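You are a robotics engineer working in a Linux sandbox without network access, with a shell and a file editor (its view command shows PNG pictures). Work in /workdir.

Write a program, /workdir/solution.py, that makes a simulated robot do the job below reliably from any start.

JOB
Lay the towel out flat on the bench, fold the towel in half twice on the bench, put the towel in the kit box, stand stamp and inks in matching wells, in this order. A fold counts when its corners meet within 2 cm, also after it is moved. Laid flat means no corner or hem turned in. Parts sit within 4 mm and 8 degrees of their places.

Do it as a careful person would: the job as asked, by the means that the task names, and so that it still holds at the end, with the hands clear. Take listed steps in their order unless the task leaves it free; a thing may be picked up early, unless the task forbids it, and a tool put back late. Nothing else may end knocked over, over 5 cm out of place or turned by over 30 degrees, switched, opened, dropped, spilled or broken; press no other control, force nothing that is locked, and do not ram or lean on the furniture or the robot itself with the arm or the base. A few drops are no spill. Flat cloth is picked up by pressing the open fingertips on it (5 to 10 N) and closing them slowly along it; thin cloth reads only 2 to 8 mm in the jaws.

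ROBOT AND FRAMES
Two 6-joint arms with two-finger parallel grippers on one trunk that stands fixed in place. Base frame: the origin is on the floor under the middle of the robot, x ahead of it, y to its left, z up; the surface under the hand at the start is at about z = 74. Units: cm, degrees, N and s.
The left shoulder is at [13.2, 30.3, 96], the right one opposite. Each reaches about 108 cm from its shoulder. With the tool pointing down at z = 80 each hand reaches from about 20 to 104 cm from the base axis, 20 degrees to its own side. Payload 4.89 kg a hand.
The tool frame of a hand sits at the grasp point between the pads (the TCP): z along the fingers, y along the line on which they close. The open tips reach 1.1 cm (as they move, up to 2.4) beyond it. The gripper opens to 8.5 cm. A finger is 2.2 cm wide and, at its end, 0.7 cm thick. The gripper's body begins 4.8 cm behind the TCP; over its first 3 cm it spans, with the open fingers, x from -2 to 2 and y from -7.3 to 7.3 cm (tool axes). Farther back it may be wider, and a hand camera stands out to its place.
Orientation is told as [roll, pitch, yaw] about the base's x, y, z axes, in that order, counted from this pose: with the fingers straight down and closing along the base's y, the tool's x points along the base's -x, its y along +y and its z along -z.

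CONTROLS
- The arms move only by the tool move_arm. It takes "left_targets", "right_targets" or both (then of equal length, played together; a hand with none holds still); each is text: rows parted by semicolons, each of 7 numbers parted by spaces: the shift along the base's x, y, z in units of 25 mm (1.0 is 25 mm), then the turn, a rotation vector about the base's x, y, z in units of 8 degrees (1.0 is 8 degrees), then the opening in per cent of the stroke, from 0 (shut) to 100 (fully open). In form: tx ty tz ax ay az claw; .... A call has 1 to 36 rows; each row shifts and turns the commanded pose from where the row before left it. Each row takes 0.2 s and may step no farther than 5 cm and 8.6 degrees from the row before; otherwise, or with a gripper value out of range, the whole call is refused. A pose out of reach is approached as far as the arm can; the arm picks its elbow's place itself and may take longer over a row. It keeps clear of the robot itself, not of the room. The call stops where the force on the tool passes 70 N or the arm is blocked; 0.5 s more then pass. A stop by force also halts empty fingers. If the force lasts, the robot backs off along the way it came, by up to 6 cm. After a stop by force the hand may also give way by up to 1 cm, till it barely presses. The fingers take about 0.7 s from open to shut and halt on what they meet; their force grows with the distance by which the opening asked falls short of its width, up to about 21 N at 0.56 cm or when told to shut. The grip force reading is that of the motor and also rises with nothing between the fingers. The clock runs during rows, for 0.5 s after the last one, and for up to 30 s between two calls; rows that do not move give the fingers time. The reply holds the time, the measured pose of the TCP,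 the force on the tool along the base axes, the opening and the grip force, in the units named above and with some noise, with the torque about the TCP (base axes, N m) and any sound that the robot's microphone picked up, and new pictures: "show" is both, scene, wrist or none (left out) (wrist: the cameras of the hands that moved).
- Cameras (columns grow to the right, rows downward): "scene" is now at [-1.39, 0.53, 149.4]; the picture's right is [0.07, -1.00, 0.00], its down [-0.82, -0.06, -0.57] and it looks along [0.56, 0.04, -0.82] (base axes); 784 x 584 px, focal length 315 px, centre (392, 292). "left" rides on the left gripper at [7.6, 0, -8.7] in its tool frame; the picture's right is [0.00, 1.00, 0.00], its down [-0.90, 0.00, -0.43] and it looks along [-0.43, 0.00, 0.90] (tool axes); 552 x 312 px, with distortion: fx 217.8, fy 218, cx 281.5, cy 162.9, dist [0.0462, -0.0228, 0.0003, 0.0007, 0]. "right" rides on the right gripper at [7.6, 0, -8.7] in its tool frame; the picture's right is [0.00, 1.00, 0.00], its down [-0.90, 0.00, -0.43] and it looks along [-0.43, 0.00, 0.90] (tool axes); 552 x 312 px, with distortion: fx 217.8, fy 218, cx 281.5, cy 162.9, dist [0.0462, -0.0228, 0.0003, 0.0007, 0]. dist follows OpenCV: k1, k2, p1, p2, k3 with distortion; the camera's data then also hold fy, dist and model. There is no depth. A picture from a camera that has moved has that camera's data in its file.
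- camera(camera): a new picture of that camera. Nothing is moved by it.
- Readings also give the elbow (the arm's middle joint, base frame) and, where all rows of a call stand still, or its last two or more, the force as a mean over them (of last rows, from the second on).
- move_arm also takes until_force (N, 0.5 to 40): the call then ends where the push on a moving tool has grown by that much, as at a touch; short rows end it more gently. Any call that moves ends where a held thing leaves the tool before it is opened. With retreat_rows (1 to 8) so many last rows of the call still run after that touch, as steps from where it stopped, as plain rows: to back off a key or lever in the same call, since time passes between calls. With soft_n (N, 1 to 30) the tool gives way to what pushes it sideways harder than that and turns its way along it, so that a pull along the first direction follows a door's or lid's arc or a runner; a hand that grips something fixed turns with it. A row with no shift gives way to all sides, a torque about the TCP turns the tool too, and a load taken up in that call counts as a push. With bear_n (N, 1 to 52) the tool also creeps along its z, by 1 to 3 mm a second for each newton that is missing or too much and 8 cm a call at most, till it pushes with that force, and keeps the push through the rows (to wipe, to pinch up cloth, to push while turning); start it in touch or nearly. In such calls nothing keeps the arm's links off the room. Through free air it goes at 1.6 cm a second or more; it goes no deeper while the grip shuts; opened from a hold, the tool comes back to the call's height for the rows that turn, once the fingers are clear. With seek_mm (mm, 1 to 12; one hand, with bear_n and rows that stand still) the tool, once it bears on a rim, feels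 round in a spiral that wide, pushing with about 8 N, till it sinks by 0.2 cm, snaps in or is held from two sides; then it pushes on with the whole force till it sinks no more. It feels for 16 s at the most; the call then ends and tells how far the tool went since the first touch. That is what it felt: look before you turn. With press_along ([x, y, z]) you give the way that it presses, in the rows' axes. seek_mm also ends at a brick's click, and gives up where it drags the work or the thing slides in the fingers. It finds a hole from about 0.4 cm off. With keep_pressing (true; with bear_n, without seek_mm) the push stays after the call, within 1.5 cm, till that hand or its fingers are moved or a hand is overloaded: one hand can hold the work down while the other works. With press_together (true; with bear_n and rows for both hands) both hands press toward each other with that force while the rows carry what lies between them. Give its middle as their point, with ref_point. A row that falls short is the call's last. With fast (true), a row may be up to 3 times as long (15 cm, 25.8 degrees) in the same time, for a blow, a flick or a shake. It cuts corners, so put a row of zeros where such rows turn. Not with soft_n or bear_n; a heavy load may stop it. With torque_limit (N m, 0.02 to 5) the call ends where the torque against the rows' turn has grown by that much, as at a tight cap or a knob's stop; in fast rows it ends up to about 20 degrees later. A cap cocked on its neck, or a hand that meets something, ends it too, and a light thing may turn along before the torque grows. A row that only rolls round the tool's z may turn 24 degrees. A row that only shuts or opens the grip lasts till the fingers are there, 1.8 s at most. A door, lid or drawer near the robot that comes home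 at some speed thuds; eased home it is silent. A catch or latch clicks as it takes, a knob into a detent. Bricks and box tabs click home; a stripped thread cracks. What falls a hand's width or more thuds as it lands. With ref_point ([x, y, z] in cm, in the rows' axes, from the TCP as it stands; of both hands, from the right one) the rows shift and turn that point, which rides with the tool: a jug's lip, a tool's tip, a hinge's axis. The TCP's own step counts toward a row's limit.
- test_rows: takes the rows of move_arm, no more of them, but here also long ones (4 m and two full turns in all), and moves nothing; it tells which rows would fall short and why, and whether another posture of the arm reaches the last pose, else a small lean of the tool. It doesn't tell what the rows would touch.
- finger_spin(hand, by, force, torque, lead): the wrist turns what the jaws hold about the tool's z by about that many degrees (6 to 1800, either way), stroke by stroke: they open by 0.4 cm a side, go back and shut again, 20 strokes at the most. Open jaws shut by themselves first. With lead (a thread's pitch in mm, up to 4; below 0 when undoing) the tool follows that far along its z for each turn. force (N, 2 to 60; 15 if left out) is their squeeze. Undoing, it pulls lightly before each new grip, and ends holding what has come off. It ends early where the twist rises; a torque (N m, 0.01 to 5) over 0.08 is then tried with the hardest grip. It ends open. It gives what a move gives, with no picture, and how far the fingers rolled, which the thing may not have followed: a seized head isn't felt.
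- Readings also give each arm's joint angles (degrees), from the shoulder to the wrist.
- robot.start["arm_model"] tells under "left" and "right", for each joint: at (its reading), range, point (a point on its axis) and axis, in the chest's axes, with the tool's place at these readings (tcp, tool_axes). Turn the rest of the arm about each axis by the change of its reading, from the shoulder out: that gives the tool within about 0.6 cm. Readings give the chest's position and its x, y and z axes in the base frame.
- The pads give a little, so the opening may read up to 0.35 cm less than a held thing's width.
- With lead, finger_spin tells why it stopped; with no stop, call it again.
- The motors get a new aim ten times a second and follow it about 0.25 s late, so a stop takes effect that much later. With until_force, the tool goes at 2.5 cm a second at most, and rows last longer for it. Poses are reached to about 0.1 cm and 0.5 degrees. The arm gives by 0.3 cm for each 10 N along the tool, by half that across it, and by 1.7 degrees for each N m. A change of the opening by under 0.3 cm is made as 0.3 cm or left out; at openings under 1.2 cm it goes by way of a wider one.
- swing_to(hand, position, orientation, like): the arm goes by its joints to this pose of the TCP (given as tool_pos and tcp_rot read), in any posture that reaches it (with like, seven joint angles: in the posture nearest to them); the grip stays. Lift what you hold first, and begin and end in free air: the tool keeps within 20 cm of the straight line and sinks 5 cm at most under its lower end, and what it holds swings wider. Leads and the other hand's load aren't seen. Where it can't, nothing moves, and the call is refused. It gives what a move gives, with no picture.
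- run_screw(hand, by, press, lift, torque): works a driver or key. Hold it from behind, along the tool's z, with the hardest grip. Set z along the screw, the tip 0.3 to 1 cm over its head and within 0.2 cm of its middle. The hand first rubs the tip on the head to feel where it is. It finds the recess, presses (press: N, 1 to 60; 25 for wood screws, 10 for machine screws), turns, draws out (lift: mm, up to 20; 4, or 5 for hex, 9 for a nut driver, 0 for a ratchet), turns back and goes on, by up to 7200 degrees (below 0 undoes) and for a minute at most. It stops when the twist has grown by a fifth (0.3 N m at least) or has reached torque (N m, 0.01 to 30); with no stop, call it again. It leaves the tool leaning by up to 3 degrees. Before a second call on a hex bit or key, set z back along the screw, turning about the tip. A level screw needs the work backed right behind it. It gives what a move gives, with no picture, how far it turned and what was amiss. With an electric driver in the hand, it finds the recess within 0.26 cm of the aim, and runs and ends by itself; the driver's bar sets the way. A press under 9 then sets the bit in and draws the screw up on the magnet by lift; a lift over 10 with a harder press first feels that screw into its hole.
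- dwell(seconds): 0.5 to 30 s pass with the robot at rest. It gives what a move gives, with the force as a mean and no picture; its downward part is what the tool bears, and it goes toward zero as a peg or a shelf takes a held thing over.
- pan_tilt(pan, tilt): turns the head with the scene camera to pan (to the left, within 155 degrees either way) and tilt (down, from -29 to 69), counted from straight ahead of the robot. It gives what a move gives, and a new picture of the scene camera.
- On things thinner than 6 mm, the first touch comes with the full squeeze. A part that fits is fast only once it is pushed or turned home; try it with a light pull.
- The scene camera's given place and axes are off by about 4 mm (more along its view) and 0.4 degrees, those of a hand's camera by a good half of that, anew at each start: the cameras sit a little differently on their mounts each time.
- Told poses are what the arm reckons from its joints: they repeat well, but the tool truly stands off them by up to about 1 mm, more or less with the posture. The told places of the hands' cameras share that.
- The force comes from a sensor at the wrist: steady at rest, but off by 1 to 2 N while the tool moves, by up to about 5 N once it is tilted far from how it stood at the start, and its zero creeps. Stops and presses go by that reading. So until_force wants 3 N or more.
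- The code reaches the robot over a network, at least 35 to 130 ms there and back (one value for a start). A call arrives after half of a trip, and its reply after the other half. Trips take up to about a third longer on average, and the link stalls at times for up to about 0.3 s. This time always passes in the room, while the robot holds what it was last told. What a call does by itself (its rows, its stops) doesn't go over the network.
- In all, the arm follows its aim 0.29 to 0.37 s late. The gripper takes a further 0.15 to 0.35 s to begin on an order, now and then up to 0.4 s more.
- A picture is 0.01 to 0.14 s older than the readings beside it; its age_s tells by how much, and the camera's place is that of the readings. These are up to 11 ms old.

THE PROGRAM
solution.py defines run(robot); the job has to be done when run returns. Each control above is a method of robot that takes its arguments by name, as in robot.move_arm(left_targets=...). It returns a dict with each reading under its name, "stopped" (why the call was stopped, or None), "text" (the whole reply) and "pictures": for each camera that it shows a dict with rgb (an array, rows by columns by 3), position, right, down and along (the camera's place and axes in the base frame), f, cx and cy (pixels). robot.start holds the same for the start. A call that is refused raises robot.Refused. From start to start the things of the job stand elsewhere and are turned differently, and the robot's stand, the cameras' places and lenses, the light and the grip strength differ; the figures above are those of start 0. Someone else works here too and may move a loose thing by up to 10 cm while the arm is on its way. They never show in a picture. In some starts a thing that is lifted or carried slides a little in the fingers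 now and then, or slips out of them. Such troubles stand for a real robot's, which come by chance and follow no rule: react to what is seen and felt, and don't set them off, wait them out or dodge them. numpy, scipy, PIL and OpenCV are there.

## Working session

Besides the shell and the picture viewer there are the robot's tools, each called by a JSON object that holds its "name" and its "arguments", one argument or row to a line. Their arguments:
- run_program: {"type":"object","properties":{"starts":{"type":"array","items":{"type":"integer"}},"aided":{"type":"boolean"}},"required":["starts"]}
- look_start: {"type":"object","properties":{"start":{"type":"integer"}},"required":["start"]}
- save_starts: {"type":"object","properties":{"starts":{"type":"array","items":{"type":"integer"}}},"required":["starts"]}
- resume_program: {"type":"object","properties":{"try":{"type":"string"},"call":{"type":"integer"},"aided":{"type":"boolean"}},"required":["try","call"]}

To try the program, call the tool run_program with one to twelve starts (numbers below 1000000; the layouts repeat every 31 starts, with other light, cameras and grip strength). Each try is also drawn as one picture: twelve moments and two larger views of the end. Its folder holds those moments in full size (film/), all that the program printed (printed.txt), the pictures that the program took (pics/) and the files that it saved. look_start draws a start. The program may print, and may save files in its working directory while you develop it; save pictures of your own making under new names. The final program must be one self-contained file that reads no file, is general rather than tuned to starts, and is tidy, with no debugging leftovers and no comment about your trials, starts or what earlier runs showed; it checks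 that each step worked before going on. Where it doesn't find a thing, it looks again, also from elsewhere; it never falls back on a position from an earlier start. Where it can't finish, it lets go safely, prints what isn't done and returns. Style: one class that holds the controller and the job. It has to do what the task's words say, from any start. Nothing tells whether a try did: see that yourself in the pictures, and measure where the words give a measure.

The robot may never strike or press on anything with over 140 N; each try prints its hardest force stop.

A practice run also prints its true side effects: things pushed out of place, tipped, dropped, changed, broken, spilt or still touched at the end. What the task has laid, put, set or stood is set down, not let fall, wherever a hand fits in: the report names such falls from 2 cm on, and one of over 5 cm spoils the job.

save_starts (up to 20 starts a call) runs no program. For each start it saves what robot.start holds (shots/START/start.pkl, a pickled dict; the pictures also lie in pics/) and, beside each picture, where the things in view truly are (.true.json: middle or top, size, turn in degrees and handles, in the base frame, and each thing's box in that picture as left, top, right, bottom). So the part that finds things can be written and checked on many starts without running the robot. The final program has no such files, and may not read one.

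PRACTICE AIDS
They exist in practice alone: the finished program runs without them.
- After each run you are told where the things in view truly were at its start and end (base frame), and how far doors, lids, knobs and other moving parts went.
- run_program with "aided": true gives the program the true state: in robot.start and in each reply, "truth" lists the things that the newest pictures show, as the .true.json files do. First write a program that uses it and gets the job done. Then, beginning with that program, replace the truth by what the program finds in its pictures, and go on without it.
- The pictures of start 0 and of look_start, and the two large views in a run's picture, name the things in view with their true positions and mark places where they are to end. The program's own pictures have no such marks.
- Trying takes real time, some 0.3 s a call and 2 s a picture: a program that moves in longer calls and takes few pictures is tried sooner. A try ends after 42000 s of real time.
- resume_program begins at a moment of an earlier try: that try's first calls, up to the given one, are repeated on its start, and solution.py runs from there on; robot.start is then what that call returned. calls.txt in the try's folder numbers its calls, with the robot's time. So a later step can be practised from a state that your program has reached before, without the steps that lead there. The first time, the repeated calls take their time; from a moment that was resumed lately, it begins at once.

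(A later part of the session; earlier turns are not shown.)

```bash
cd /workdir && cat src/50_towel_hold.py
```

```text
    # ------------------------------------------------------------------ handling cloth

    def plan_grip(self, hand, tip, ends=lambda out: 0.0, bite=BITES[0]):
        """The best way for a hand to pinch a tip, or None.

        One finger stands on the cloth and the other sweeps the tip toward it.  `ends` tells, for
        a closing direction, how far the hand will have to turn while it holds the cloth.
        """
        plans, now = [], self.pose(hand)[3]
        for swing in (0, 15, -15, 30, -30, 42, -42):
            out = self.toward(self.heading(tip.out) + swing)
            across = self.leftward(out)
            middle = tip.point - 1.2 * (tip.out @ across) * across - (bite - 0.8) / 2 * out
            for pose in self.stances(hand, middle, out, 2.0, bite + 0.8):
                twist = self.posture(hand, pose).twist
                if max(abs(twist), abs(twist + ends(out))) < WRIST_RANGE:
                    cost = (abs(swing) / 30 + (np.hypot(*pose[4:6]) / 30) ** 2
                            + abs(twist + ends(out)) / 600 + abs(pose[3] - now) / 900)
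                    plans.append(SimpleNamespace(pose=pose, out=out, opening=bite + 0.8, cost=cost,
                                                 tip=tip, ends=ends, turn=ends(out)))
            if plans and min(plan.cost for plan in plans) < 0.6:
                break
        return min(plans, key=lambda plan: plan.cost, default=None)

    def stances(self, hand, middle, out, roll, opening):
        """The poses that set both fingertips on the bench round a point, one further `out`."""
        across = self.leftward(out)
        across *= np.sign(across @ (middle - self.arms[hand].base[:2]))
        for yaw in self.heading(out) + np.array([-90, 90]):
            for lean in (0, *range(8, int(MAX_LEAN), 2)):
                heel = min(lean / 12, 1.0) * across
                pose = self.at(middle + heel, BENCH_Z, yaw, lean * across - roll * out)
                if self.posture(hand, self.shifted(pose, z=BENCH_Z + 2)).spare > 1.2:
                    if self.headroom(pose, opening) > 0.5:
                        yield self.unwound(hand, pose)
                    break

    def close_up(self, grips):
        """For each hand, the outline near the tip that it is about to pinch."""
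        self.travel({hand: self.viewpoint(hand, grip.tip.point - grip.tip.out, 22, [grip.pose[3]])
                     for hand, grip in grips.items()}, over=BENCH_Z + 10, opening=STROKE)
        return {hand: self.silhouette([self.picture(hand)], grip.tip.point, 13, 0.07)
                for hand, grip in grips.items()}

    def same_tip(self, shape, tip):
        """The tip of a closer view that answers to one seen before."""
        tips = [other for other in (self.tips_of(shape) if shape else [])
                if self.gap(other.point, tip.point) < 3.5 and other.out @ tip.out > 0.5]
        if not tips:
            raise RuntimeError("the towel is not where it was")
        return min(tips, key=lambda other: other.blunt + self.gap(other.point, tip.point) / 3)

    def pinch(self, grips):
        """Press the open fingertips on the cloth and shut them, the inner one staying in place."""
        self.touch_down({hand: grip.pose for hand, grip in grips.items()},
                        {hand: grip.opening for hand, grip in grips.items()})
        self.stroke({hand: grip.out for hand, grip in grips.items()}, dict.fromkeys(grips, 0.0), 8, 3, 7, 3)
        self.lift(grips, 1.5, step=1.0)

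    def touch_down(self, poses, openings):
        """Bring the hands over these poses and lower each until its fingertips rest there."""
        self.opening.update(openings)
        self.travel({hand: self.shifted(pose, z=BENCH_Z + 2.8) for hand, pose in poses.items()},
                    over=BENCH_Z + 9)
        for hand, pose in poses.items():
            self.move({hand: [self.shifted(pose, z=BENCH_Z - 1.2)]}, step=0.4, ease=1, until_force=3.5)

    def stroke(self, ways, openings, force, before, steps, after):
        """Bear on the cloth and move the jaws, one finger staying put and the other going its way."""
        rows = {}
        for hand, way in ways.items():
            widths = np.pad(np.linspace(self.opening[hand], openings[hand], steps + 1), (before, after), "edge")
            shifts = np.outer(np.diff(widths) / 2 + 0.01 * (-1) ** np.arange(len(widths) - 1), way)
            rows[hand] = [[*shift / 2.5, 0, 0, 0, 0, 100 * width / STROKE]
                          for shift, width in zip(shifts, widths[1:])]
        self.opening.update(openings)
        self.send(rows, bear_n=force)

    def lift(self, hands, by, **options):
        return self.move({hand: [self.pose(hand) + [0, 0, by, 0, 0, 0]] for hand in hands}, **options)

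    def stance(self, hand, middle, out, opening):
        """The level stance that is nearest to how the hand is turned now, or None."""
        poses = [pose for pose in self.stances(hand, middle, out, 0.0, opening)
                 if abs(self.posture(hand, pose).twist) < WRIST_RANGE]
        return min(poses, key=lambda pose: abs(pose[3] - self.pose(hand)[3]), default=None)

    def iron(self, corners):
        """Pin the cloth inside each corner with one finger and stroke the corner out with the other."""
        poses, spans = {}, {}
        for hand, corner in corners.items():
            depth = np.clip(2 * corner.missing + 2, 4.5, 7.5)
            pose = self.stance(hand, corner.point - depth / 2 * corner.out, corner.out, depth)
            if pose is not None:
                poses[hand], spans[hand] = self.shifted(pose, -depth / 2 * corner.out), depth - 0.7
        if poses:
            self.touch_down(poses, dict.fromkeys(poses, 0.0))
            self.stroke({hand: corners[hand].out for hand in poses}, spans, 4, 0, 8, 7)
            self.lift(poses, 9)

    def slide(self, shape, by):
        """Draw the whole towel over the bench, pressing on it near its leading edge."""
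        way = self.unit(by)
        edge = max(shape.outline, key=lambda point: self.unit(point - shape.centre) @ way) - 4 * way
        for hand in sorted(HANDS, key=lambda hand: self.gap(edge, self.arms[hand].base)):
            out = self.leftward(self.unit(edge - self.arms[hand].base[:2]))
            pose = self.stance(hand, edge, out, 2.0)
            if pose is not None and self.headroom(self.shifted(pose, by), 2.0) > 0.5:
                self.touch_down({hand: pose}, {hand: 2.0})
                self.move({hand: [self.shifted(self.pose(hand), by)]}, step=0.8, bear_n=5)
                return self.lift([hand], 9)
        raise RuntimeError("the towel can't be drawn to its place")

    def holding(self):
        return [hand for hand in HANDS if self.opening[hand] == 0 and self.width(hand) > 0.06]

    def carry(self, paths, **options):
        """A move with cloth in the hands, which must still be there afterwards."""
        self.go(paths, **options)
        if set(paths) - set(self.holding()):
            raise RuntimeError("the towel slipped from a hand")

    def laying_pose(self, hand, point, z, yaw, out):
        """A pose for setting a corner down with the fingers sloping along the cloth."""
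        for slope in (35, 28, 20, 10, 0):
            pose = self.leaned(hand, self.at(point, z, yaw, -slope * out))
            if min(self.headroom(pose, 1.6), self.headroom(self.shifted(pose, 2 * out), 1.6)) > 0.7:
                break
        return pose

    def release(self, outs):
        """Open the hands and draw them out from under the corners."""
        self.set_jaws(outs, 1.6)
        poses = {hand: self.pose(hand) for hand in outs}
        self.move({hand: [self.shifted(pose, 2.5 * outs[hand], pose[2] + 0.5),
                          self.shifted(pose, 3.5 * outs[hand], pose[2] + 3),
                          self.at(pose[:2] + 3.5 * outs[hand], BENCH_Z + 11, pose[3])]
                   for hand, pose in poses.items()}, step=2.5)

    def put_down(self):
        """Lower whatever cloth is held onto a free part of the bench and take the hands away."""
        hands = self.holding()
        if len(hands) == 2 and self.pose("right")[2] > BENCH_Z + 20:
            self.set_jaws([hands.pop()], 3.0)
        paths = {hand: [self.shifted(self.pose(hand), z=BENCH_Z + 3)] for hand in hands}
        if len(hands) == 1 and self.pose(hands[0])[2] > BENCH_Z + 20:
            pose, points = self.pose(hands[0]), self.bench.grid.points[..., :2]
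            cost = np.linalg.norm(points - pose[:2], axis=2)
            cost += 9 * np.maximum(14 - np.minimum(self.bench.clear, self.bench.inside), 0)
            for hand in {"left", *hands}:
                cost += 9 * np.maximum(np.linalg.norm(points - self.arms[hand].base[:2], axis=2) - 90, 0)
            above = self.at(points.reshape(-1, 2)[cost.argmin()], BENCH_Z + 50, pose[3])
            paths = {hands[0]: [above, self.shifted(above, z=BENCH_Z + 4)]}
            self.make_way(hands[0], [pose] + paths[hands[0]])
        if hands:
            self.move(paths, step=3.0, ease=6)
        self.set_jaws(HANDS, 3.0)
        self.move({hand: [self.shifted(self.pose(hand), z=max(self.pose(hand)[2], BENCH_Z + 14))]
                   for hand in HANDS})

    # ------------------------------------------------------------------ laying the towel flat

    def lay_flat(self):
        """Work on the towel until its outline is the whole rectangle, and give that outline."""
        steps = []
        for _ in range(30):
            shape = self.find_towel()
            sides, corners = self.misfit(shape, TOWEL_SHORT, TOWEL_LONG)
            astray = self.site.centre - shape.centre
            try:
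                if (sides < 9 and np.linalg.norm(astray) > 1.5 and "slide" not in steps[-1:]
                        and not self.in_reach(shape)):
                    steps.append("slide")
                    self.slide(shape, astray)
                elif sides < 1.3 and corners < 1.3 and self.in_reach(shape):
                    return shape
                elif sides < 2.5 and corners < 4.5 and steps[-2:] != ["iron", "iron"]:
                    steps.append("iron")
                    for pair in self.corners_of(shape).values():
                        self.iron({hand: tip for hand, tip in pair.items() if tip.missing > 0.6 or sides > 1})
                else:
                    grips = self.best_pair(shape) if "trail" in (["trail"] + steps)[-9:] else None
                    steps.append("spread" if grips else "trail")
                    self.spread(grips) if grips else self.draw_out(shape)
                    self.towel_near = self.site.centre
            except RuntimeError:
                self.put_down()
        raise RuntimeError("the towel would not lie flat")

    def in_reach(self, shape):
        """Whether an open towel lies clear on the bench, with its far corners ready to be pinched."""
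        return (self.clearance(shape.outline).min() > 0.3 and self.on_bench(shape.outline).min() > 1
                and all(self.plan_pair(shape, self.corners_of(shape)["far"]).values()))

    def draw_out(self, shape):
        """Take the likeliest corner in the left hand and trail the towel out from it."""
        grips = [grip for grip in (self.plan_grip("left", tip) for tip in self.tips_of(shape)) if grip]
        if not grips:
            return self.slide(shape, self.site.centre - shape.centre)
        self.take({"left": min(grips, key=lambda grip: grip.tip.angle / 30 + 0.3 * grip.cost
                               - self.gap(grip.tip.point, shape.centre) / 8 + 2 * self.misses_at(grip.tip))})
        self.trail()

    def misses_at(self, tip):
        return sum(self.gap(tip.point, point) < 3 for point in self.misses)

    def take(self, grips):
        """Look closely and pinch, again where a hand gets no firm hold.  Gives the grips made."""
        grips, empty = dict(grips), list(grips)
        for bite in BITES:
            for hand, view in self.close_up({hand: grips[hand] for hand in empty}).items():
                self.misses.append(grips[hand].tip.point)
                grips[hand] = self.plan_grip(hand, self.same_tip(view, grips[hand].tip), grips[hand].ends, bite)
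            if not all(grips.values()):
                break
            self.pinch({hand: grips[hand] for hand in empty})
            empty = [hand for hand in grips if self.width(hand) < (0.155 if bite == BITES[0] else 0.12)]
            if not empty:
                self.misses = []
                return grips
            self.release({hand: grips[hand].out for hand in empty})
        raise RuntimeError("a corner could not be pinched")

    def trail(self):
        """Let the towel hang from the left hand, then lay it down in a line across the site."""
        def merit(line):
            spans = np.linalg.norm(line - self.arms["left"].base[:2], axis=1)
            return min(2, self.clearance(line[2:-1]).min() - 14, self.clearance(line).min() - 6,
                       self.on_bench(line[:-2]).min() - 13, self.on_bench(line[-1]) - 6,
                       98 - spans[0], 92 - spans[-1]) + 0.25 * self.gap(line[0], line[-1])

        tail, *_, head = max((self.on_site(ahead, left) + np.outer(np.linspace(0, length, 9), self.toward(self.site.angle + turn))
                              for turn in (90, 80, 100, 70, 110, 60, 50) for ahead in (-9, -4, 1, 6)
                              for left in (-23, -18) for length in (57, 52, 46)), key=merit)
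        start = self.pose("left")
        yaw = start[3] + np.clip(self.wrap(self.heading(head - tail) + 90 - start[3], 180), -60, 60)
        yaw = np.clip(yaw, -130, 110)
        high = BENCH_Z + TOWEL_DIAGONAL + 8
        rise = [self.shifted(start, z=high), self.at(tail, high, yaw), self.at(tail, high - 8, yaw)]
        self.make_way("left", [start] + rise)
        self.carry({"left": rise}, step=4.0, ease=6)
        self.carry({"left": [self.at(head, BENCH_Z + 1.5, yaw)]}, step=3.0, ease=5)
        self.release({"left": self.unit(head - tail)})

    def plan_pair(self, shape, tips):
        """Grips on two tips, with the turn that each hand makes in laying the cloth out."""
        across = self.unit(tips["left"].point - tips["right"].point)
        turn = self.wrap(self.heading(self.site.left) - self.heading(across))
        flipped = (tips["left"].out + tips["right"].out) @ self.leftward(across) < 0
        grips = {}
        for hand, tip in tips.items():
            last = self.heading(across) - 90 + SIDE[hand] * (-45 if flipped else 135)
            grips[hand] = self.plan_grip(
                hand, tip, lambda out, last=last: turn + self.wrap(last - self.heading(out)))
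        return grips

    def doubt(self, shape, first, second):
        """How unlikely two tips are to be the ends of a long hem or, less useful, of a diagonal."""
        span, share = self.gap(first.point, second.point), shape.area / (TOWEL_LONG * TOWEL_SHORT)
        beside = (shape.outline - first.point) @ self.leftward(self.unit(second.point - first.point))
        as_hem = (max(TOWEL_LONG - 4 - span, 3 * (span - TOWEL_LONG - 0.5), 0) / 4
                  + max(min(beside.max(), -beside.min()) - 3, 0) / (16 if share > 0.5 else 6)
                  + 1.6 * (0.7 - self.runs_with_weave(shape, first.point, second.point))
                  + 2 * (share < 0.33))
        as_diagonal = 1.7 + 2 * (share > 0.5) + max(TOWEL_DIAGONAL - 7 - span, 0) / 4
        return min(as_hem, as_diagonal) + sum(0.8 * tip.blunt + 0.2 * self.misses_at(tip)
                                              for tip in (first, second))

    def best_pair(self, shape):
        """Grips on the two most promising tips; on an open towel, rather on the far ones."""
        options = []
        for ends in combinations(self.tips_of(shape), 2):
            if self.gap(ends[0].point, ends[1].point) > TOWEL_SHORT + 3:
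                nearness = (shape.centre - (ends[0].point + ends[1].point) / 2) @ self.site.ahead
                options.append((self.doubt(shape, *ends) + (shape.area > 1200) * nearness / 20, ends))
        best, least = None, 4.5
        for doubt, ends in sorted(options, key=lambda option: option[0]):
            for left, right in permutations(ends):
                if doubt > least or self.unit(left.point - right.point) @ self.site.left < -0.2:
                    continue
                grips = self.plan_pair(shape, {"left": left, "right": right})
                if all(grips.values()) and self.room_between({h: g.pose for h, g in grips.items()}) > 3:
                    cost = doubt + 0.1 * sum(grip.cost for grip in grips.values())
                    if cost < least:
                        best, least = grips, cost
        return best

    def spread(self, grips):
        """Hang the towel from two corners, pull it taut, and lay it on the site toward the robot."""
        grips = self.take(grips)
        starts = {hand: self.pose(hand) for hand in HANDS}
        span = self.gap(*starts.values()) - 1.5
        yaws = {hand: grip.pose[3] + grip.turn for hand, grip in grips.items()}

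        def abreast(ahead, z, span, aside=0.0):
            return {hand: self.at(self.on_site(ahead, aside + SIDE[hand] * span / 2), BENCH_Z + z,
                                  yaws[hand] + 45 * SIDE[hand]) for hand in HANDS}

        hung = abreast(0, TOWEL_SHORT + 4, span, min(span - TOWEL_LONG + 4, 0) / 2)
        self.carry({hand: [self.shifted(0.8 * starts[hand] + 0.2 * hung[hand], z=BENCH_Z + 20), hung[hand]]
                    for hand in HANDS}, step=3.5, ease=6)
        self.move({hand: [self.shifted(self.pose(hand), (hand == "left") * (TOWEL_DIAGONAL - span) * self.site.left)]
                   for hand in HANDS}, step=0.5, ease=1, until_force=3)
        span = self.gap(*map(self.pose, HANDS)) - 1.2
        if self.holding() == ["left"] or (span < TOWEL_SHORT and len(self.holding()) == 2):
            self.set_jaws(["right"], 3.0)
            return self.trail()
        drop = TOWEL_SHORT - 1.5 if span < TOWEL_LONG else TOWEL_LONG * TOWEL_SHORT / TOWEL_DIAGONAL
        near = 1.5 - TOWEL_SHORT / 2
        self.carry({hand: [pose] for hand, pose in abreast(near + drop + 3, drop + 3, span).items()},
                   step=3.0, ease=6)
        outs = {hand: self.unit(SIDE[hand] * self.site.left - self.site.ahead) for hand in HANDS}
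        paths = {}
        for hand in HANDS:
            places = [self.on_site(near, SIDE[hand] * half) for half in np.arange(span / 2, 12, -0.5)]
            place = next((p for p in places if min(self.clearance(p), self.on_bench(p)) > 3.5), places[-1])
            last = self.laying_pose(hand, place, BENCH_Z + 1.0, yaws[hand], outs[hand])
            halfway = self.shifted((self.pose(hand) + last) / 2, -1.5 * self.site.ahead)
            paths[hand] = [halfway, self.shifted(last, 2.5 * self.site.ahead, BENCH_Z + 2.5), last]
        self.carry(paths, step=2.5, ease=3)
        self.release(outs)
```

```bash
cd /workdir && cat src/70_parts.py; cat dev/harness.py dev/w7.py dev/build.sh dev/ed.py dev/sum.sh
```

```text
    # ------------------------------------------------------------------ stamp and inks

    def view_from(self, point, height, yaw):
        """A picture by the right hand, with its camera straight above a point."""
        pose = self.at(point + 7.6 * self.toward(yaw), BENCH_Z + height, yaw)
        self.travel({"right": pose}, over=BENCH_Z + min(height, 12))
        return self.picture("right")

    def edge_slopes(self, picture, grid):
        """Softly normalised brightness gradients on a level plane, away from the pots."""
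        rgb, valid = self.sample(picture, grid.points)
        inked = np.max([self.ink_strength(rgb, ink) for ink in INKS], axis=0) > 0
        usable = ndimage.binary_erosion(valid & ~self.tidied(inked, 10), iterations=3)
        light = cv2.GaussianBlur(np.log(rgb.sum(axis=2) + 30), (0, 0), 0.08 / grid.cell)
        slopes = np.dstack(np.gradient(light, grid.cell)) * usable[..., None]
        return slopes / (np.linalg.norm(slopes, axis=2, keepdims=True) + 0.15)

    def stamp_in(self, pictures, near, half):
        """Middle and yaw of the stamp: where block, knob and green dot fit in all pictures."""
        cell, yaws = 0.1, np.arange(-45, 45, 3)
        dot, block, knob = (self.grid_around(near, half, cell, TRAY_Z + height)
                            for height in (1.5, BLOCK_HEIGHT, STAMP_HEIGHT - 0.9))

        def beside(layer, by):
            shift = np.float32([[1, 0, -by[1] / cell], [0, 1, -by[0] / cell]])
            return cv2.warpAffine(np.float32(layer), shift, layer.shape[::-1])

        def square_fit(slopes, yaw):
            sides = []
            for out in (self.toward(yaw), self.toward(yaw + 90)):
                end = np.round(17 * self.leftward(out)[::-1]).astype(int)
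                line = cv2.line(np.zeros((41, 41), np.float32), 20 - end, 20 + end, 1)
                edge = np.sqrt(abs(cv2.filter2D(slopes @ out, -1, line / line.sum())))
                sides += [beside(edge, sign * STAMP_SIDE / 2 * out) for sign in (-1, 1)]
            return np.mean(sides, axis=0) ** 2

        fit, green = 0.0, 0.0
        for picture in pictures:
            slopes = self.edge_slopes(picture, knob)
            fit += np.mean([beside(abs(slopes @ out) - abs(slopes @ self.leftward(out)),
                                   KNOB_RADIUS * out)
                            for out in map(self.toward, range(0, 360, 15))], axis=0)
            slopes = self.edge_slopes(picture, block)
            fit = fit + np.array([square_fit(slopes, yaw) for yaw in yaws])
            rgb, valid = self.sample(picture, dot.points)
            mask = valid & (self.ink_strength(cv2.blur(rgb, (3, 3)), "green") > -0.15)
            pots = cv2.dilate(np.uint8(self.tidied(mask, 13)), self.disc(12)) > 0
            green = np.maximum(green, cv2.blur(np.float32(mask & ~pots), (9, 9)))
        fit = fit / len(pictures) + 0.3 * np.array(
            [np.max([beside(green, STAMP_SIDE / 2 * self.toward(yaw + turn))
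                     for turn in (0, 90, 180, 270)], axis=0) for yaw in yaws])
        fit[:, self.depth_in_box(block.points) > -1] = 0
        best = np.unravel_index(fit.argmax(), fit.shape)
        return (block.points[best[1:]][:2], yaws[best[0]], fit[best])

    def find_stamp(self):
        near = self.parts["stamp"]
        for height, half in ((10, 9), (16, 16), (10, 9)):
            pictures = [self.view_from(near + aside, height, 90.0)
                        for aside in ((6, -9), (-6, -9), (0, -1))]
            middle, yaw, fit = self.stamp_in(pictures, near, half)
            if fit > 0.68:
                if self.gap(middle, near) < 3:
                    return middle, yaw
                near = middle
        raise RuntimeError("the stamp was not found")

    def find_pot(self, ink):
        near = self.parts[ink]
        for height, yaw in ((9, 0.0), (28, 90.0), (9, 0.0), (38, 45.0), (9, 0.0)):
            picture = self.view_from(near - (height > 9) * 6 * self.toward(yaw), height, yaw)
            grid = self.grid_around(near, height, 0.04 if height == 9 else 0.1, TRAY_Z + POT_HEIGHT)
            cap = self.round_things(picture, grid, ink, CAP_RADIUS, False)
            if cap is not None:
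                if height == 9 and self.gap(cap, near) < 1.2:
                    return cap
                near = cap
        raise RuntimeError(f"the {ink} pot was not found")

    def find_well(self, name):
        """Look straight down on a well's ring; the stamp's well lies beyond the red one."""
        for _ in range(3):
            ink = "red" if name == "stamp" else name
            ring = self.box.wells[ink]
            picture = self.view_from(ring, 9, self.heading(self.box.along))
            found = self.round_things(picture, self.grid_around(ring, 5, 0.03, WELL_Z), ink,
                                      RING_RADIUS, True)
            if found is not None and self.gap(found, ring) < 0.6:
                return self.box.wells[name] + found - ring
            self.find_box()
        raise RuntimeError(f"the well for the {name} was not found")

    def finger_room(self, name, yaw):
        """How far from a part's middle the fingers are clear of other parts and box walls."""
        for reach in np.arange(2.0, 5.0, 0.2):
            fingers = self.parts[name] + np.outer([-reach, reach], self.toward(yaw + 90))
            if (abs(self.depth_in_box(fingers)).min() < 0.5
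                    or any(self.gap(finger, place) < 2.1 for finger in fingers
                           for other, place in self.parts.items() if other != name)):
                break
        return reach

    def clasp(self, point, height, yaw, size, play=2.0):
        """Come down round a part and shut the right hand.  True if it feels the right size."""
        pose = self.at(point, TRAY_Z + height, yaw)
        self.travel({"right": self.shifted(pose, z=TRAY_Z + 7)}, over=TRAY_Z + 7, opening=size + play)
        return self.move({"right": [pose]}, step=1.0, until_force=5) and self.squeeze(size)

    def squeeze(self, size):
        openings = [*np.linspace(self.opening["right"], size - 0.6, 6)[1:], 0, 0]
        self.opening["right"] = 0.0
        self.send({"right": [[0, 0, 0.004 * (-1) ** row, 0, 0, 0, 100 * opening / STROKE]
                             for row, opening in enumerate(openings)]})
        return abs(self.width("right") - size + 0.05) < 0.3

    def let_go_of_part(self, z=TRAY_Z + 9):
        self.set_jaws(["right"], min(self.width("right") + 0.7, STROKE))
        self.go({"right": [self.shifted(self.pose("right"), z=z)]}, step=2.0)

    def pick_stamp(self):
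        """Square the block to the hand, then grip the knob with the tips resting on the block."""
        self.parts["stamp"], yaw = self.find_stamp()
        upright = self.heading(self.box.along)
        yaw = upright + self.wrap(yaw - upright, 90)
        yaw, crosswise = sorted((yaw, yaw + 90), key=lambda a: -min(self.finger_room("stamp", a), 3.8))
        if self.finger_room("stamp", crosswise) > 3.1:
            self.clasp(self.parts["stamp"], 1.6, crosswise, STAMP_SIDE, play=1.1)
            self.parts["stamp"] = self.pose("right")[:2]
            self.let_go_of_part()
        if not self.clasp(self.parts["stamp"], 1.2, yaw, STAMP_SIDE):
            return False
        pose = self.pose("right")
        self.let_go_of_part(TRAY_Z + BLOCK_HEIGHT + 0.9)
        self.set_jaws(["right"], 2 * KNOB_RADIUS + 0.45)
        self.move({"right": [self.shifted(pose, z=TRAY_Z + BLOCK_HEIGHT - 0.8)]}, step=0.2, until_force=3)
        return self.squeeze(2 * KNOB_RADIUS)

    def pick_pot(self, ink):
        self.parts[ink] = self.find_pot(ink)
        yaw = max(self.heading(self.box.along) + np.array([0, 20, -20, 45, -45, 90]),
                  key=lambda a: min(self.finger_room(ink, a), 3.8))
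        return self.clasp(self.parts[ink], GRIP_HEIGHT[ink], yaw, 2 * CAP_RADIUS)

    def set_down(self, name, goal):
        """Carry the held part just clear of all else, and lower it until it touches."""
        start = self.pose("right")
        way = np.linspace(start[:2], goal[:2], 20)
        tops = [PART_HEIGHT[other] for other, place in self.parts.items()
                if other != name and np.linalg.norm(way - place, axis=1).min() < 5.2]
        z = TRAY_Z + GRIP_HEIGHT[name] + max([BOX_DEPTH, *tops]) + 1.3
        self.go({"right": [self.shifted(start, z=z)]}, step=2.0)
        self.go({"right": [self.shifted(goal, z=z)]}, step=3.0)
        self.move({"right": [self.shifted(goal, z=goal[2] + 2.5), self.shifted(goal, z=goal[2] - 0.8)]},
                  step=0.35, until_force=3.5)

    def insert(self, name, well):
        """Put the held part into its well; if it won't go in, put it back where it stood."""
        home = self.pose("right")
        deep = TRAY_Z + GRIP_HEIGHT[name] + 0.8
        self.set_down(name, self.at(well, TRAY_Z + GRIP_HEIGHT[name], self.heading(self.box.along)))
        if self.pose("right")[2] > deep:
            self.send({"right": [[0] * 7] * 3}, bear_n=6, seek_mm=3)
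        if self.pose("right")[2] > deep:
            self.set_down(name, home)
            return False
        self.parts[name] = self.pose("right")[:2]
        return True

    def top_felt(self, point, expected):
        """The height at which the shut fingertips meet something under them."""
        pose = self.at(point, expected + 2.6, self.pose("right")[3])
        self.go({"right": [pose]}, opening=0.0)
        self.move({"right": [self.shifted(pose, z=expected - 0.8)]}, step=0.3, until_force=4)
        felt = self.pose("right")[2]
        self.go({"right": [self.shifted(pose, z=BENCH_Z + 10)]})
        return felt

    def seat(self, name):
        """Stand the stamp or a pot in its well, and feel that it is down."""
        top = TRAY_Z + PART_HEIGHT[name]
        for _ in range(4):
            self.opening["right"] = STROKE
            well = self.find_well(name)
            held = self.pick_stamp() if name == "stamp" else self.pick_pot(name)
            placed = held and self.insert(name, well)
            self.let_go_of_part()
            if placed and abs(self.top_felt(self.parts[name], top) - top) < 0.3:
                return
        raise RuntimeError(f"the {name} is not in its well")


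import builtins, pickle, time, sys, traceback
np.set_printoptions(precision=1, suppress=True, linewidth=200)
def log(*a):
    with open('log.txt','a') as f: builtins.print(*a,file=f)
def r1(v): return np.round(np.asarray(v,float),1).tolist()
class Dev(KitJob):
    def __init__(self, robot):
        super().__init__(robot); self.n=0; self.truth={}; self.t0=time.time(); self.note(robot.start,'start')
    def note(self,r,control):
        for t in r.get('truth') or []: self.truth[t['name']+('_top' if 'top' in t else '')]=t
        with open('states.pkl','ab') as f: pickle.dump((self.n,control,{k:v for k,v in self.state.items() if k not in('pictures','truth')},dict(self.truth),dict(self.mount_error)),f)
    def call(self, control, **kw):
        names=[f.name for f in traceback.extract_stack()[:-1] if f.name not in('call','send','move','go','run','<module>','<dictcomp>','<listcomp>','picture','wrapper') and hasattr(self,f.name)]
        try: r=super().call(control,**kw)
        except self.robot.Refused as e:
            log('REFUSED',control,'/'.join(names),str(e)[:200]); raise
        self.n+=1; self.note(r,control); s=self.state
        hands=[h for h in HANDS if h+'_targets' in kw]
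        log(f"{self.n} t{s['time']:.0f} r{time.time()-self.t0:.0f}",'/'.join(names[-3:]),kw.get('camera',''),*[f"{h[0]}{r1(self.pose(h))} F{r1(s[h+'_force'])} w{s[h+'_grip_width']}".replace(', ',',') for h in hands],(r.get('stopped') or '')[:90] if hands else '')
        if 'seek_mm' in kw: log('   ',[l for l in r['text'].split('\n') if 'touch' in l or 'felt' in l or 'drag' in l])
        if getattr(self,'watch',None) and hands: t=self.truth[self.watch]; log('      ',t['centre'],t['yaw'],t['tilt'],self.truth['kit box']['centre'],self.truth['kit box']['yaw'],np.round(self.pose('right'),2).tolist(),s['right_torque'])
        return r
    def tw(self,tag=''):
        t=self.truth.get('towel')
        if t: log('   TOWEL',tag,str(t['own_corners']).replace(', ',','),t['lies_open'],t['top_z'])
    def keep(self,name,obj):
        pickle.dump(obj,open(name+'.pkl','wb'))
def guarded(f):
    def run(robot):
        j=Dev(robot)
        try: f(j)
        except Exception: log(traceback.format_exc()); print('EXC',traceback.format_exc()[-120:])
    return run
def traced(name):
    f=getattr(KitJob,name)
    def wrapper(self,*a,**k):
        self.keep('ctx%03d'%self.n,{x:v for x,v in vars(self).items() if x in('bench','box','parts','site','towel_near','mount_error','done')}) if name in('find_towel',) else None
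        try: r=f(self,*a,**k)
        except RuntimeError as e: log('>>',name,'FAILED at',self.n,str(e)[:90]); raise
        if name=='find_towel':
            b=self.box_round(r); t=self.truth.get('towel',{})
            log('>> SEEN',self.n,'area',round(r.area/16.27),'true',t.get('lies_open'),*([b.sides,b.missing,round(b.stray,1)] if b else []),'Z',*([np.array(t['own_corners'])[:,2]-74.1,np.linalg.norm(np.diff(np.array(t['own_corners']+t['own_corners'][:1])[:,:2],axis=0),axis=1)] if t else []))
            self.draw(r,f'v{self.n:03d}')
        elif name=='pinch':
            K=np.array(self.truth['towel']['own_corners']) if 'towel' in self.truth else np.zeros((1,3)); out=[]
            for h,g in a[0].items():
                d=K-self.pose(h)[:3]; i=np.linalg.norm(d,axis=1).argmin()
                out+=[h[0],'w',self.width(h),'c%d'%i,np.array([d[i,:2]@g.out,d[i,:2]@self.leftward(g.out),d[i,2]]),'lean',round(np.hypot(*g.pose[4:6])),'sw',round(self.wrap(self.heading(g.out)-self.heading(g.tip.out)))]
            log('>> pinch',self.n,*out)
        elif name in('release','put_down'): self.tw()
        if name in('trail','spread','put_down','slide','iron'): log('>>',name,'done',self.n)
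        return r
    setattr(Dev,name,wrapper)
for name in('find_towel','pinch','release','spread','draw_out','trail','put_down','slide','iron'): traced(name)
def _sil(self,pictures,*a):
    self.last=pictures; return KitJob.silhouette(self,pictures,*a)
def _draw(self,shape,name):
    g=self.grid_around(shape.centre,36,0.2,74.25); W=0; I=0
    for p in self.last:
        rgb,v=self.sample(p,g.points); ray=g.points-p.position; w=(v*(ray[...,2]**2/(ray**2).sum(2))**16)[...,None]; W=W+w; I=I+w*rgb
    im=np.clip(I/(W+1e-30),0,255).astype(np.uint8)[::-1,::-1,::-1].copy()
    px=lambda p:tuple(int(round(v)) for v in (len(im)-1-(np.asarray(p)[:2]-g.origin)/g.cell)[::-1])
    for p,c in zip(shape.outline[::4],shape.cut[::4]): cv2.circle(im,px(p),0,(0,0,255) if c else (0,255,0))
    for t in self.tips_of(shape):
        if t.angle<140: cv2.putText(im,str(round(t.angle)),px(t.point+3*t.out+[-1,2]),0,.35,(0,0,160))
    for i,c in enumerate(self.truth.get('towel',{}).get('own_corners',[])): cv2.circle(im,px(c),3,(255,0,255))
    cv2.putText(im,name,(3,12),0,.45,(0,0,0)); cv2.imwrite(name+'.png',im)
Dev.silhouette=_sil; Dev.draw=_draw
def resumed(f):
    """for resume_program: finds the earlier try by its start state and restores the job's memory"""
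    def run(robot):
        import zlib,base64
        saved=pickle.loads(zlib.decompress(base64.b64decode(SAVED)))
        key=min(saved,key=lambda k:abs(saved[k][0]['time']-robot.start['time'])*0.05+np.linalg.norm(np.subtract(saved[k][0]['left_tool_pos'],robot.start['left_tool_pos']))+np.linalg.norm(np.subtract(saved[k][0]['right_tool_pos'],robot.start['right_tool_pos'])))
        st,ctx=saved[key]
        robot.start.setdefault('arm_model',st['arm_model'])
        for k,v in st.items(): robot.start.setdefault(k,v)
        j=Dev(robot); vars(j).update(ctx); j.key=key; log('>> resumed',key)
        j.bench.grid=j.grid(ROOM,0.5,BENCH_Z); j.bench.inside=np.float32(j.bench.inside); j.bench.clear=np.float32(j.bench.clear)
        for h in HANDS:
            if j.width(h)<1: j.opening[h]=0.0
        try: f(j)
        except Exception: log(traceback.format_exc()); print('EXC',traceback.format_exc()[-120:])
    return run
@guarded
def run(j):
    j.survey(); log('>> @site',j.site.centre,j.site.angle)
    shape=j.lay_flat(); log('>> FLAT',j.n)
    def K():
        j.call('camera',camera='scene'); return np.array(j.truth['towel']['own_corners'])
    for bite in (1.0,1.7,2.3,4.2,5.4):
      for side in('near','far'):
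        if time.time()-j.t0>1300: return
        k=K(); C=j.corners_of(shape)[side]; idx={h:np.linalg.norm(k[:,:2]-C[h].point,axis=1).argmin() for h in HANDS}
        for h in HANDS: C[h].point=k[idx[h],:2]; C[h].missing=0 if bite<3 else 2.2
        g={h:j.plan_grip(h,C[h],bite=bite) for h in HANDS}
        if not all(g.values()): continue
        KitJob.pinch(j,g); k1=K(); P={h:j.pose(h) for h in HANDS}; w={h:j.width(h) for h in HANDS}
        if len(j.holding())==2:
            inw=j.site.ahead*(1 if side=='near' else -1)
            j.move({h:[j.shifted(P[h],3*inw,82)] for h in HANDS},step=2)
            j.move({'left':[j.shifted(j.pose('left'),3*j.site.left)]},step=.5,ease=1,until_force=4)
            j.move({h:[j.laying_pose(h,P[h][:2],75,P[h][3],C[h].out)] for h in HANDS},step=2)
        w2={h:j.width(h) for h in HANDS}
        j.release({h:C[h].out for h in HANDS}); k2=K()
        j.iron(C); k3=K()
        for h in HANDS:
            i=idx[h]; d=lambda k:round(j.gap(k[i],k[i-2]),1)
            log('TRIAL',bite,i,round(np.hypot(*g[h].pose[4:6])),round(k[i,2]-74.1,1),w[h],w2[h],round(k1[i,2]-P[h][2],1),d(k),d(k2),d(k3),round(k2[i,2]-74.1,1),round(k3[i,2]-74.1,1))
#!/bin/bash
# usage: build.sh [wrapper files]
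cd /workdir; cat src/*.py > dev/core.py; cat dev/core.py "$@" > solution.py; python3 -m py_compile solution.py
def sub(f,a,b):
    f='/workdir/src/'+f if '/' not in f else f
    s=open(f).read(); assert s.count(a)==1,(f,a,s.count(a)); open(f,'w').write(s.replace(a,b))
def method(f,name,new):
    import re
    f='/workdir/src/'+f; s=open(f).read()
    m=re.search(r'(    @staticmethod\n)?    def '+name+r'\(.*?\n(?=\n    (def |@|# ---)|\n*\Z)',s,re.S); assert m,name
    rest=s[m.end():]
    open(f,'w').write(s[:m.start()]+(new.strip('\n')+'\n'+rest if new else rest[1:]))
#!/bin/bash
r=$1; shift; for d in $( [ $# -gt 0 ] && for s in "$@"; do echo runs/${r}_start$s; done || ls -d runs/${r}_start*); do echo -n "== ${d#*start} "; grep -E '^>>|^[A-Za-z]*Error' $d/log.txt | sed -E 's/^>> //; s/SEEN ([0-9]+) area ([0-9]+) .*/@\1:\2/; s/ lean [0-4] sw 0//g; s/^(spread|trail|iron|slide|put_down) done [0-9]+/@\1/; s/^([a-z_]+) FAILED at ([0-9]+) (stopped in row [0-9]+ )?(.{0,42}).*/@[\1 FAIL \2 \4]/' | grep -vE "${SKIP:-XXX}" | cut -c1-140 | tr -s ' ' | sed 's/\[ /[/g; s/ \]/]/g' | awk '/^@/{printf "%s ",substr($0,2); next}{print}'; echo; done
```

```bash
cd /workdir && ls shots | tr '\n' ' '; ls shots/17 shots/17/pics; python3 - <<'E'
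import json,glob
for s in (17,5,29):
    T={}
    for f in glob.glob(f'shots/{s}/pics/*.true.json'):
        d=json.load(open(f)); d=d if isinstance(d,list) else d.get('things',d)
        for t in d: T[t['name']]=t
    print(s,{k:(v.get('centre') or v.get('top'),v.get('yaw'),v.get('size')) for k,v in T.items() if 'ink' not in k and 'well' not in k})
print(T['towel'])
E
cat dev/save.py; python3 dev/mont.py tmp/a.png 6 0.7 runs/016_start0/v*.png runs/016_start5/v*.png
```

```text
0 1 10 11 12 13 14 15 16 17 18 19 2 20 21 22 23 24 25 26 27 28 29 3 30 31 32 33 34 35 36 37 38 39 4 5 6 7 8 9 shots/17:
pics
start.pkl

shots/17/pics:
000_left.json
000_left.png
000_left.true.json
000_right.json
000_right.png
000_right.true.json
000_scene.json
000_scene.png
000_scene.true.json
17 {'towel': ([94.3, 36.6, 76.5], None, None), 'bench': ([102.3, -19.5, 74.0], -90.0, [158.0, 83.0]), 'kit box': ([78.8, -14.5, 75.8], -90.0, [29.0, 29.0, 3.6]), 'dot stamp': ([82.3, -36.9, 77.6], 173.0, [3.8, 3.8, 6.3])}
5 {'towel': ([82.5, 28.4, 76.5], None, None), 'bench': ([97.3, -34.5, 74.0], -90.0, [158.0, 83.0]), 'kit box': ([73.8, -29.5, 75.8], -90.0, [29.0, 29.0, 3.6]), 'dot stamp': ([73.4, -54.0, 77.6], 179.0, [3.8, 3.8, 6.3])}
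29 {'towel': ([75.5, 8.5, 76.5], None, None), 'bench': ([87.3, -54.5, 74.0], -90.0, [158.0, 83.0]), 'kit box': ([63.8, -49.5, 75.8], -90.0, [29.0, 29.0, 3.6]), 'dot stamp': ([68.6, -71.1, 77.6], -175.0, [3.8, 3.8, 6.3])}
{'name': 'towel', 'centre': [75.5, 8.5, 76.5], 'corners': [[66.1, 18.9, 74.1], [67.7, -4.6, 74.1], [80.0, -3.3, 75.2], [80.6, 15.7, 77.9]], 'top_z': 81.7, 'own_corners': [[66.1, 18.9, 74.1], [80.6, 13.0, 74.1], [66.6, -3.4, 74.1], [73.0, 19.3, 76.6]], 'lies_open': 0.18, 'box': [291, 159, 429, 246]}
# usage: save.py run:call ...  -> dev/saved.py
import sys,pickle,glob,zlib,base64,numpy as np
sys.path.insert(0,'dev'); from t5 import recs
out={}
for a in sys.argv[1:]:
    run,n=a.split(':'); n=int(n)
    st=[r for r in recs('runs/'+run) if r[0]==n][0][2]
    fs=sorted(glob.glob(f'runs/{run}/ctx*.pkl')); f=([f for f in fs if int(f[-7:-4])<=n] or fs[:1])[-1]
    c=pickle.load(open(f,'rb')); b=c['bench']; b.grid=None; b.inside=np.float16(np.round(b.inside*8)/8); b.clear=np.float16(np.round(b.clear*8)/8)
    out[a]=(st,c)
open('dev/saved.py','w').write('SAVED=%r\n'%base64.b64encode(zlib.compress(pickle.dumps(out),9)))
```

View /workdir/tmp/a.png

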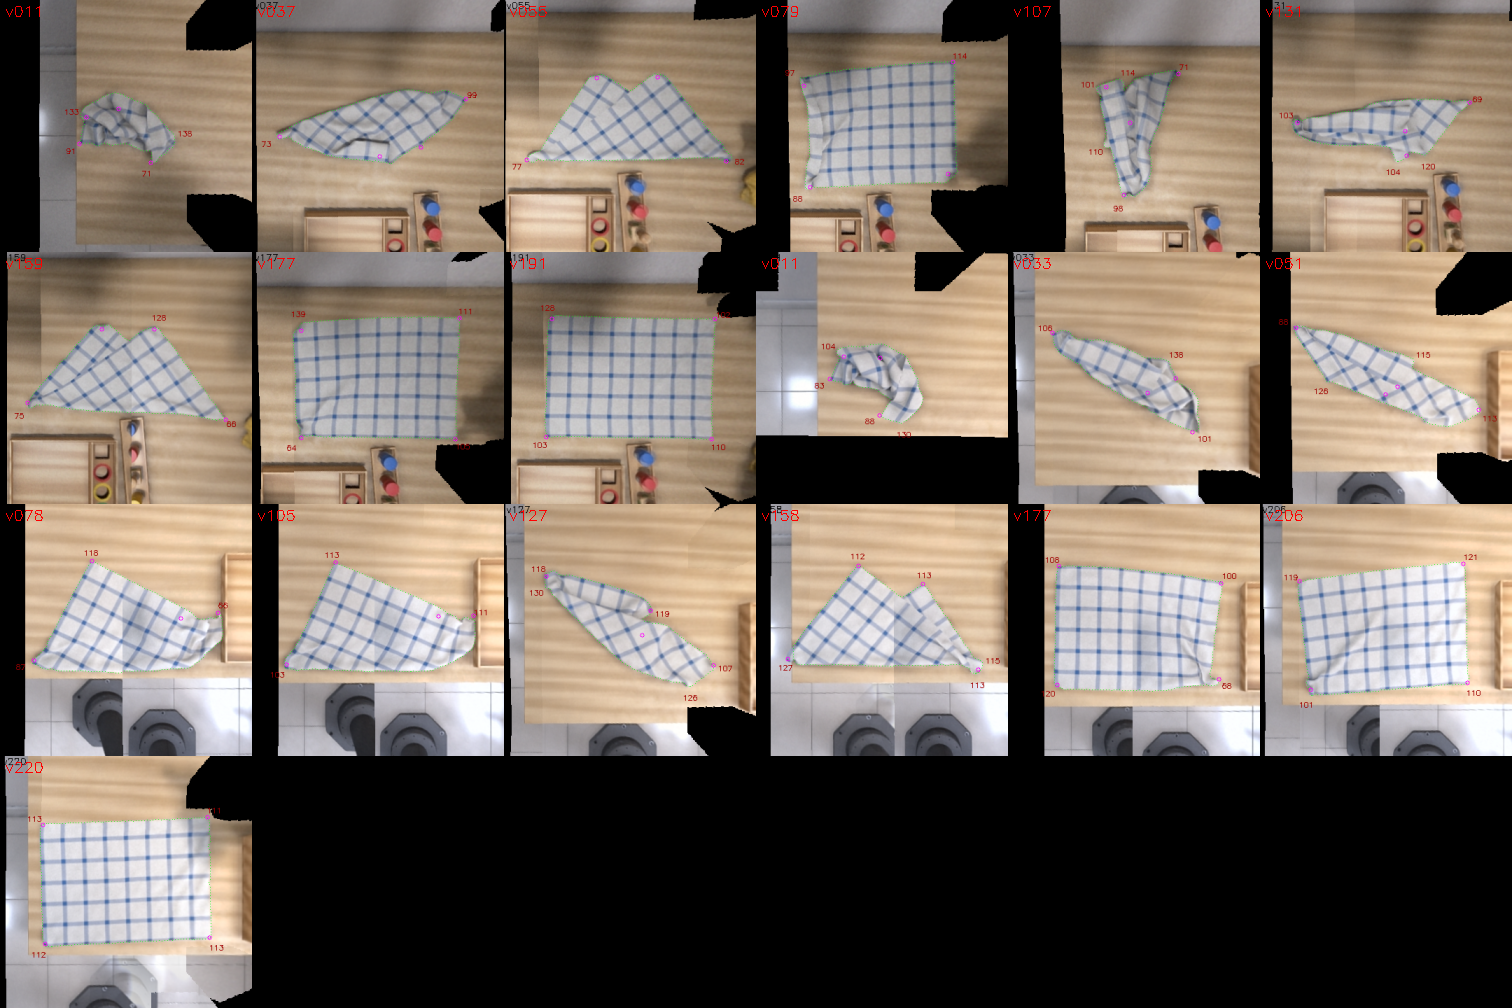

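```bash
cd /workdir && cat > dev/off.py <<'E'
import sys,pickle,numpy as np
sys.path.insert(0,'/workdir/dev')
from core import *
np.set_printoptions(precision=1,suppress=True,linewidth=200)
LAY={0:(67,15.5),1:(82,-29.5),2:(67,10.5),3:(82,-19.5),4:(87,-14.5),5:(97,-34.5),6:(87,-24.5),7:(77,-24.5),8:(67,-24.5),9:(92,-29.5),11:(62,-9.5),12:(62,10.5),15:(97,-24.5),16:(72,20.5),17:(102,-19.5),18:(72,15.5),22:(77,10.5),25:(82,-39.5),26:(72,-19.5),29:(87,-54.5)}
def job(s):
    st=pickle.load(open('/workdir/shots/%d/start.pkl'%s,'rb'))
    j=KitJob(SimpleNamespace(start=st)); b=np.array(LAY[s])+[.3,0]
    g=j.grid(ROOM,.5,74); P=g.points[...,:2]
    j.bench=SimpleNamespace(grid=g,inside=np.min([41.5,79]-abs(P-b),axis=2),clutter=np.linalg.norm(P-b-[-5.3,-58],axis=2)<14)
    c=b+[-23.5,5]; j.box=SimpleNamespace(along=np.array([1.,0]),across=np.array([0,1.]),centre=c,bay=c+[0,3.3])
    j.parts={n:b+[-21+d,-18] for n,d in zip(INKS+('stamp',),(-12,-6,6,12,0))}
    j.mark_obstacles(); j.site=j.choose_site(); return j
E
dev/build.sh; cat > tmp/f.py <<'E'
import sys; sys.path.insert(0,'dev')
from off import *
for s in LAY:
    j=job(s); B={h:j.arms[h].base for h in HANDS}
    D=lambda h,a,l:round(j.gap(j.on_site(a,l),B[h]))
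    print(s,LAY[s],j.site.centre,j.site.angle,'Rnear',D('right',-16,22.5),D('right',-16,-22.5),'Lfar',D('left',-1,22.5),D('left',-1,-22.5),'| Lnear',D('left',-16,22.5),D('left',-16,-22.5),'Rfar',D('right',-1,22.5),D('right',-1,-22.5),'bay',[round(j.gap(j.box.bay+[x,SIDE[h]*7.5],B[h])) for x in(-11,11) for h in HANDS])
E
python3 tmp/f.py
```

```text
0 (67, 15.5) [83.  5.] 0.0 Rnear 92 66 Lfar 77 97 | Lnear 63 85 Rfar 103 80 bay [29, 64, 50, 76]
1 (82, -29.5) [65. 20.] 0.0 Rnear 95 58 Lfar 58 73 | Lnear 43 62 Rfar 103 70 bay [70, 44, 85, 65]
2 (67, 10.5) [83.  1.] 0.0 Rnear 89 64 Lfar 78 99 | Lnear 64 88 Rfar 100 79 bay [31, 60, 51, 72]
3 (82, -19.5) [65. 30.] 0.0 Rnear 104 66 Lfar 59 67 | Lnear 44 55 Rfar 111 76 bay [62, 48, 78, 68]
4 (87, -14.5) [69. 35.] 0.0 Rnear 110 72 Lfar 64 69 | Lnear 49 55 Rfar 117 83 bay [62, 55, 80, 74]
5 (97, -34.5) [79. 15.] 0.0 Rnear 98 67 Lfar 72 87 | Lnear 57 75 Rfar 107 80 bay [83, 57, 99, 79]
6 (87, -24.5) [70. 25.] 0.0 Rnear 102 65 Lfar 63 74 | Lnear 48 62 Rfar 109 77 bay [69, 50, 85, 71]
7 (77, -24.5) [60. 25.] 0.0 Rnear 97 59 Lfar 53 66 | Lnear 38 55 Rfar 104 69 bay [63, 41, 78, 62]
8 (67, -24.5) [81. -2.] 5.0 Rnear 84 63 Lfar 75 101 | Lnear 62 91 Rfar 95 78 bay [57, 32, 70, 52]
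9 (92, -29.5) [75. 20.] 0.0 Rnear 100 66 Lfar 68 81 | Lnear 53 69 Rfar 108 79 bay [76, 53, 92, 75]
11 (62, -9.5) [78.  6.] 0.0 Rnear 90 62 Lfar 72 92 | Lnear 58 81 Rfar 100 75 bay [42, 40, 57, 55]
12 (62, 10.5) [79.  1.] 0.0 Rnear 87 61 Lfar 74 96 | Lnear 60 85 Rfar 97 75 bay [27, 58, 47, 69]
15 (97, -24.5) [79. 25.] 0.0 Rnear 106 72 Lfar 72 82 | Lnear 57 69 Rfar 115 85 bay [76, 60, 94, 81]
16 (72, 20.5) [87.  6.] -5.0 Rnear 98 69 Lfar 83 97 | Lnear 68 85 Rfar 108 82 bay [32, 71, 54, 83]
17 (102, -19.5) [84. 28.] -5.0 Rnear 114 78 Lfar 79 83 | Lnear 65 70 Rfar 122 89 bay [77, 66, 95, 87]
18 (72, 15.5) [87.  4.] 0.0 Rnear 94 69 Lfar 81 100 | Lnear 67 89 Rfar 105 83 bay [34, 66, 55, 79]
22 (77, 10.5) [62. 58.] -10.0 Rnear 133 88 Lfar 70 51 | Lnear 60 36 Rfar 136 93 bay [40, 65, 61, 79]
25 (82, -39.5) [65. 10.] 0.0 Rnear 86 52 Lfar 59 80 | Lnear 44 69 Rfar 94 65 bay [78, 42, 92, 64]
26 (72, -19.5) [79. 24.] -20.0 Rnear 114 71 Lfar 80 75 | Lnear 66 61 Rfar 118 79 bay [56, 39, 71, 59]
29 (87, -54.5) [70. -5.] 0.0 Rnear 76 50 Lfar 68 94 | Lnear 54 84 Rfar 87 65 bay [93, 48, 106, 70]
```

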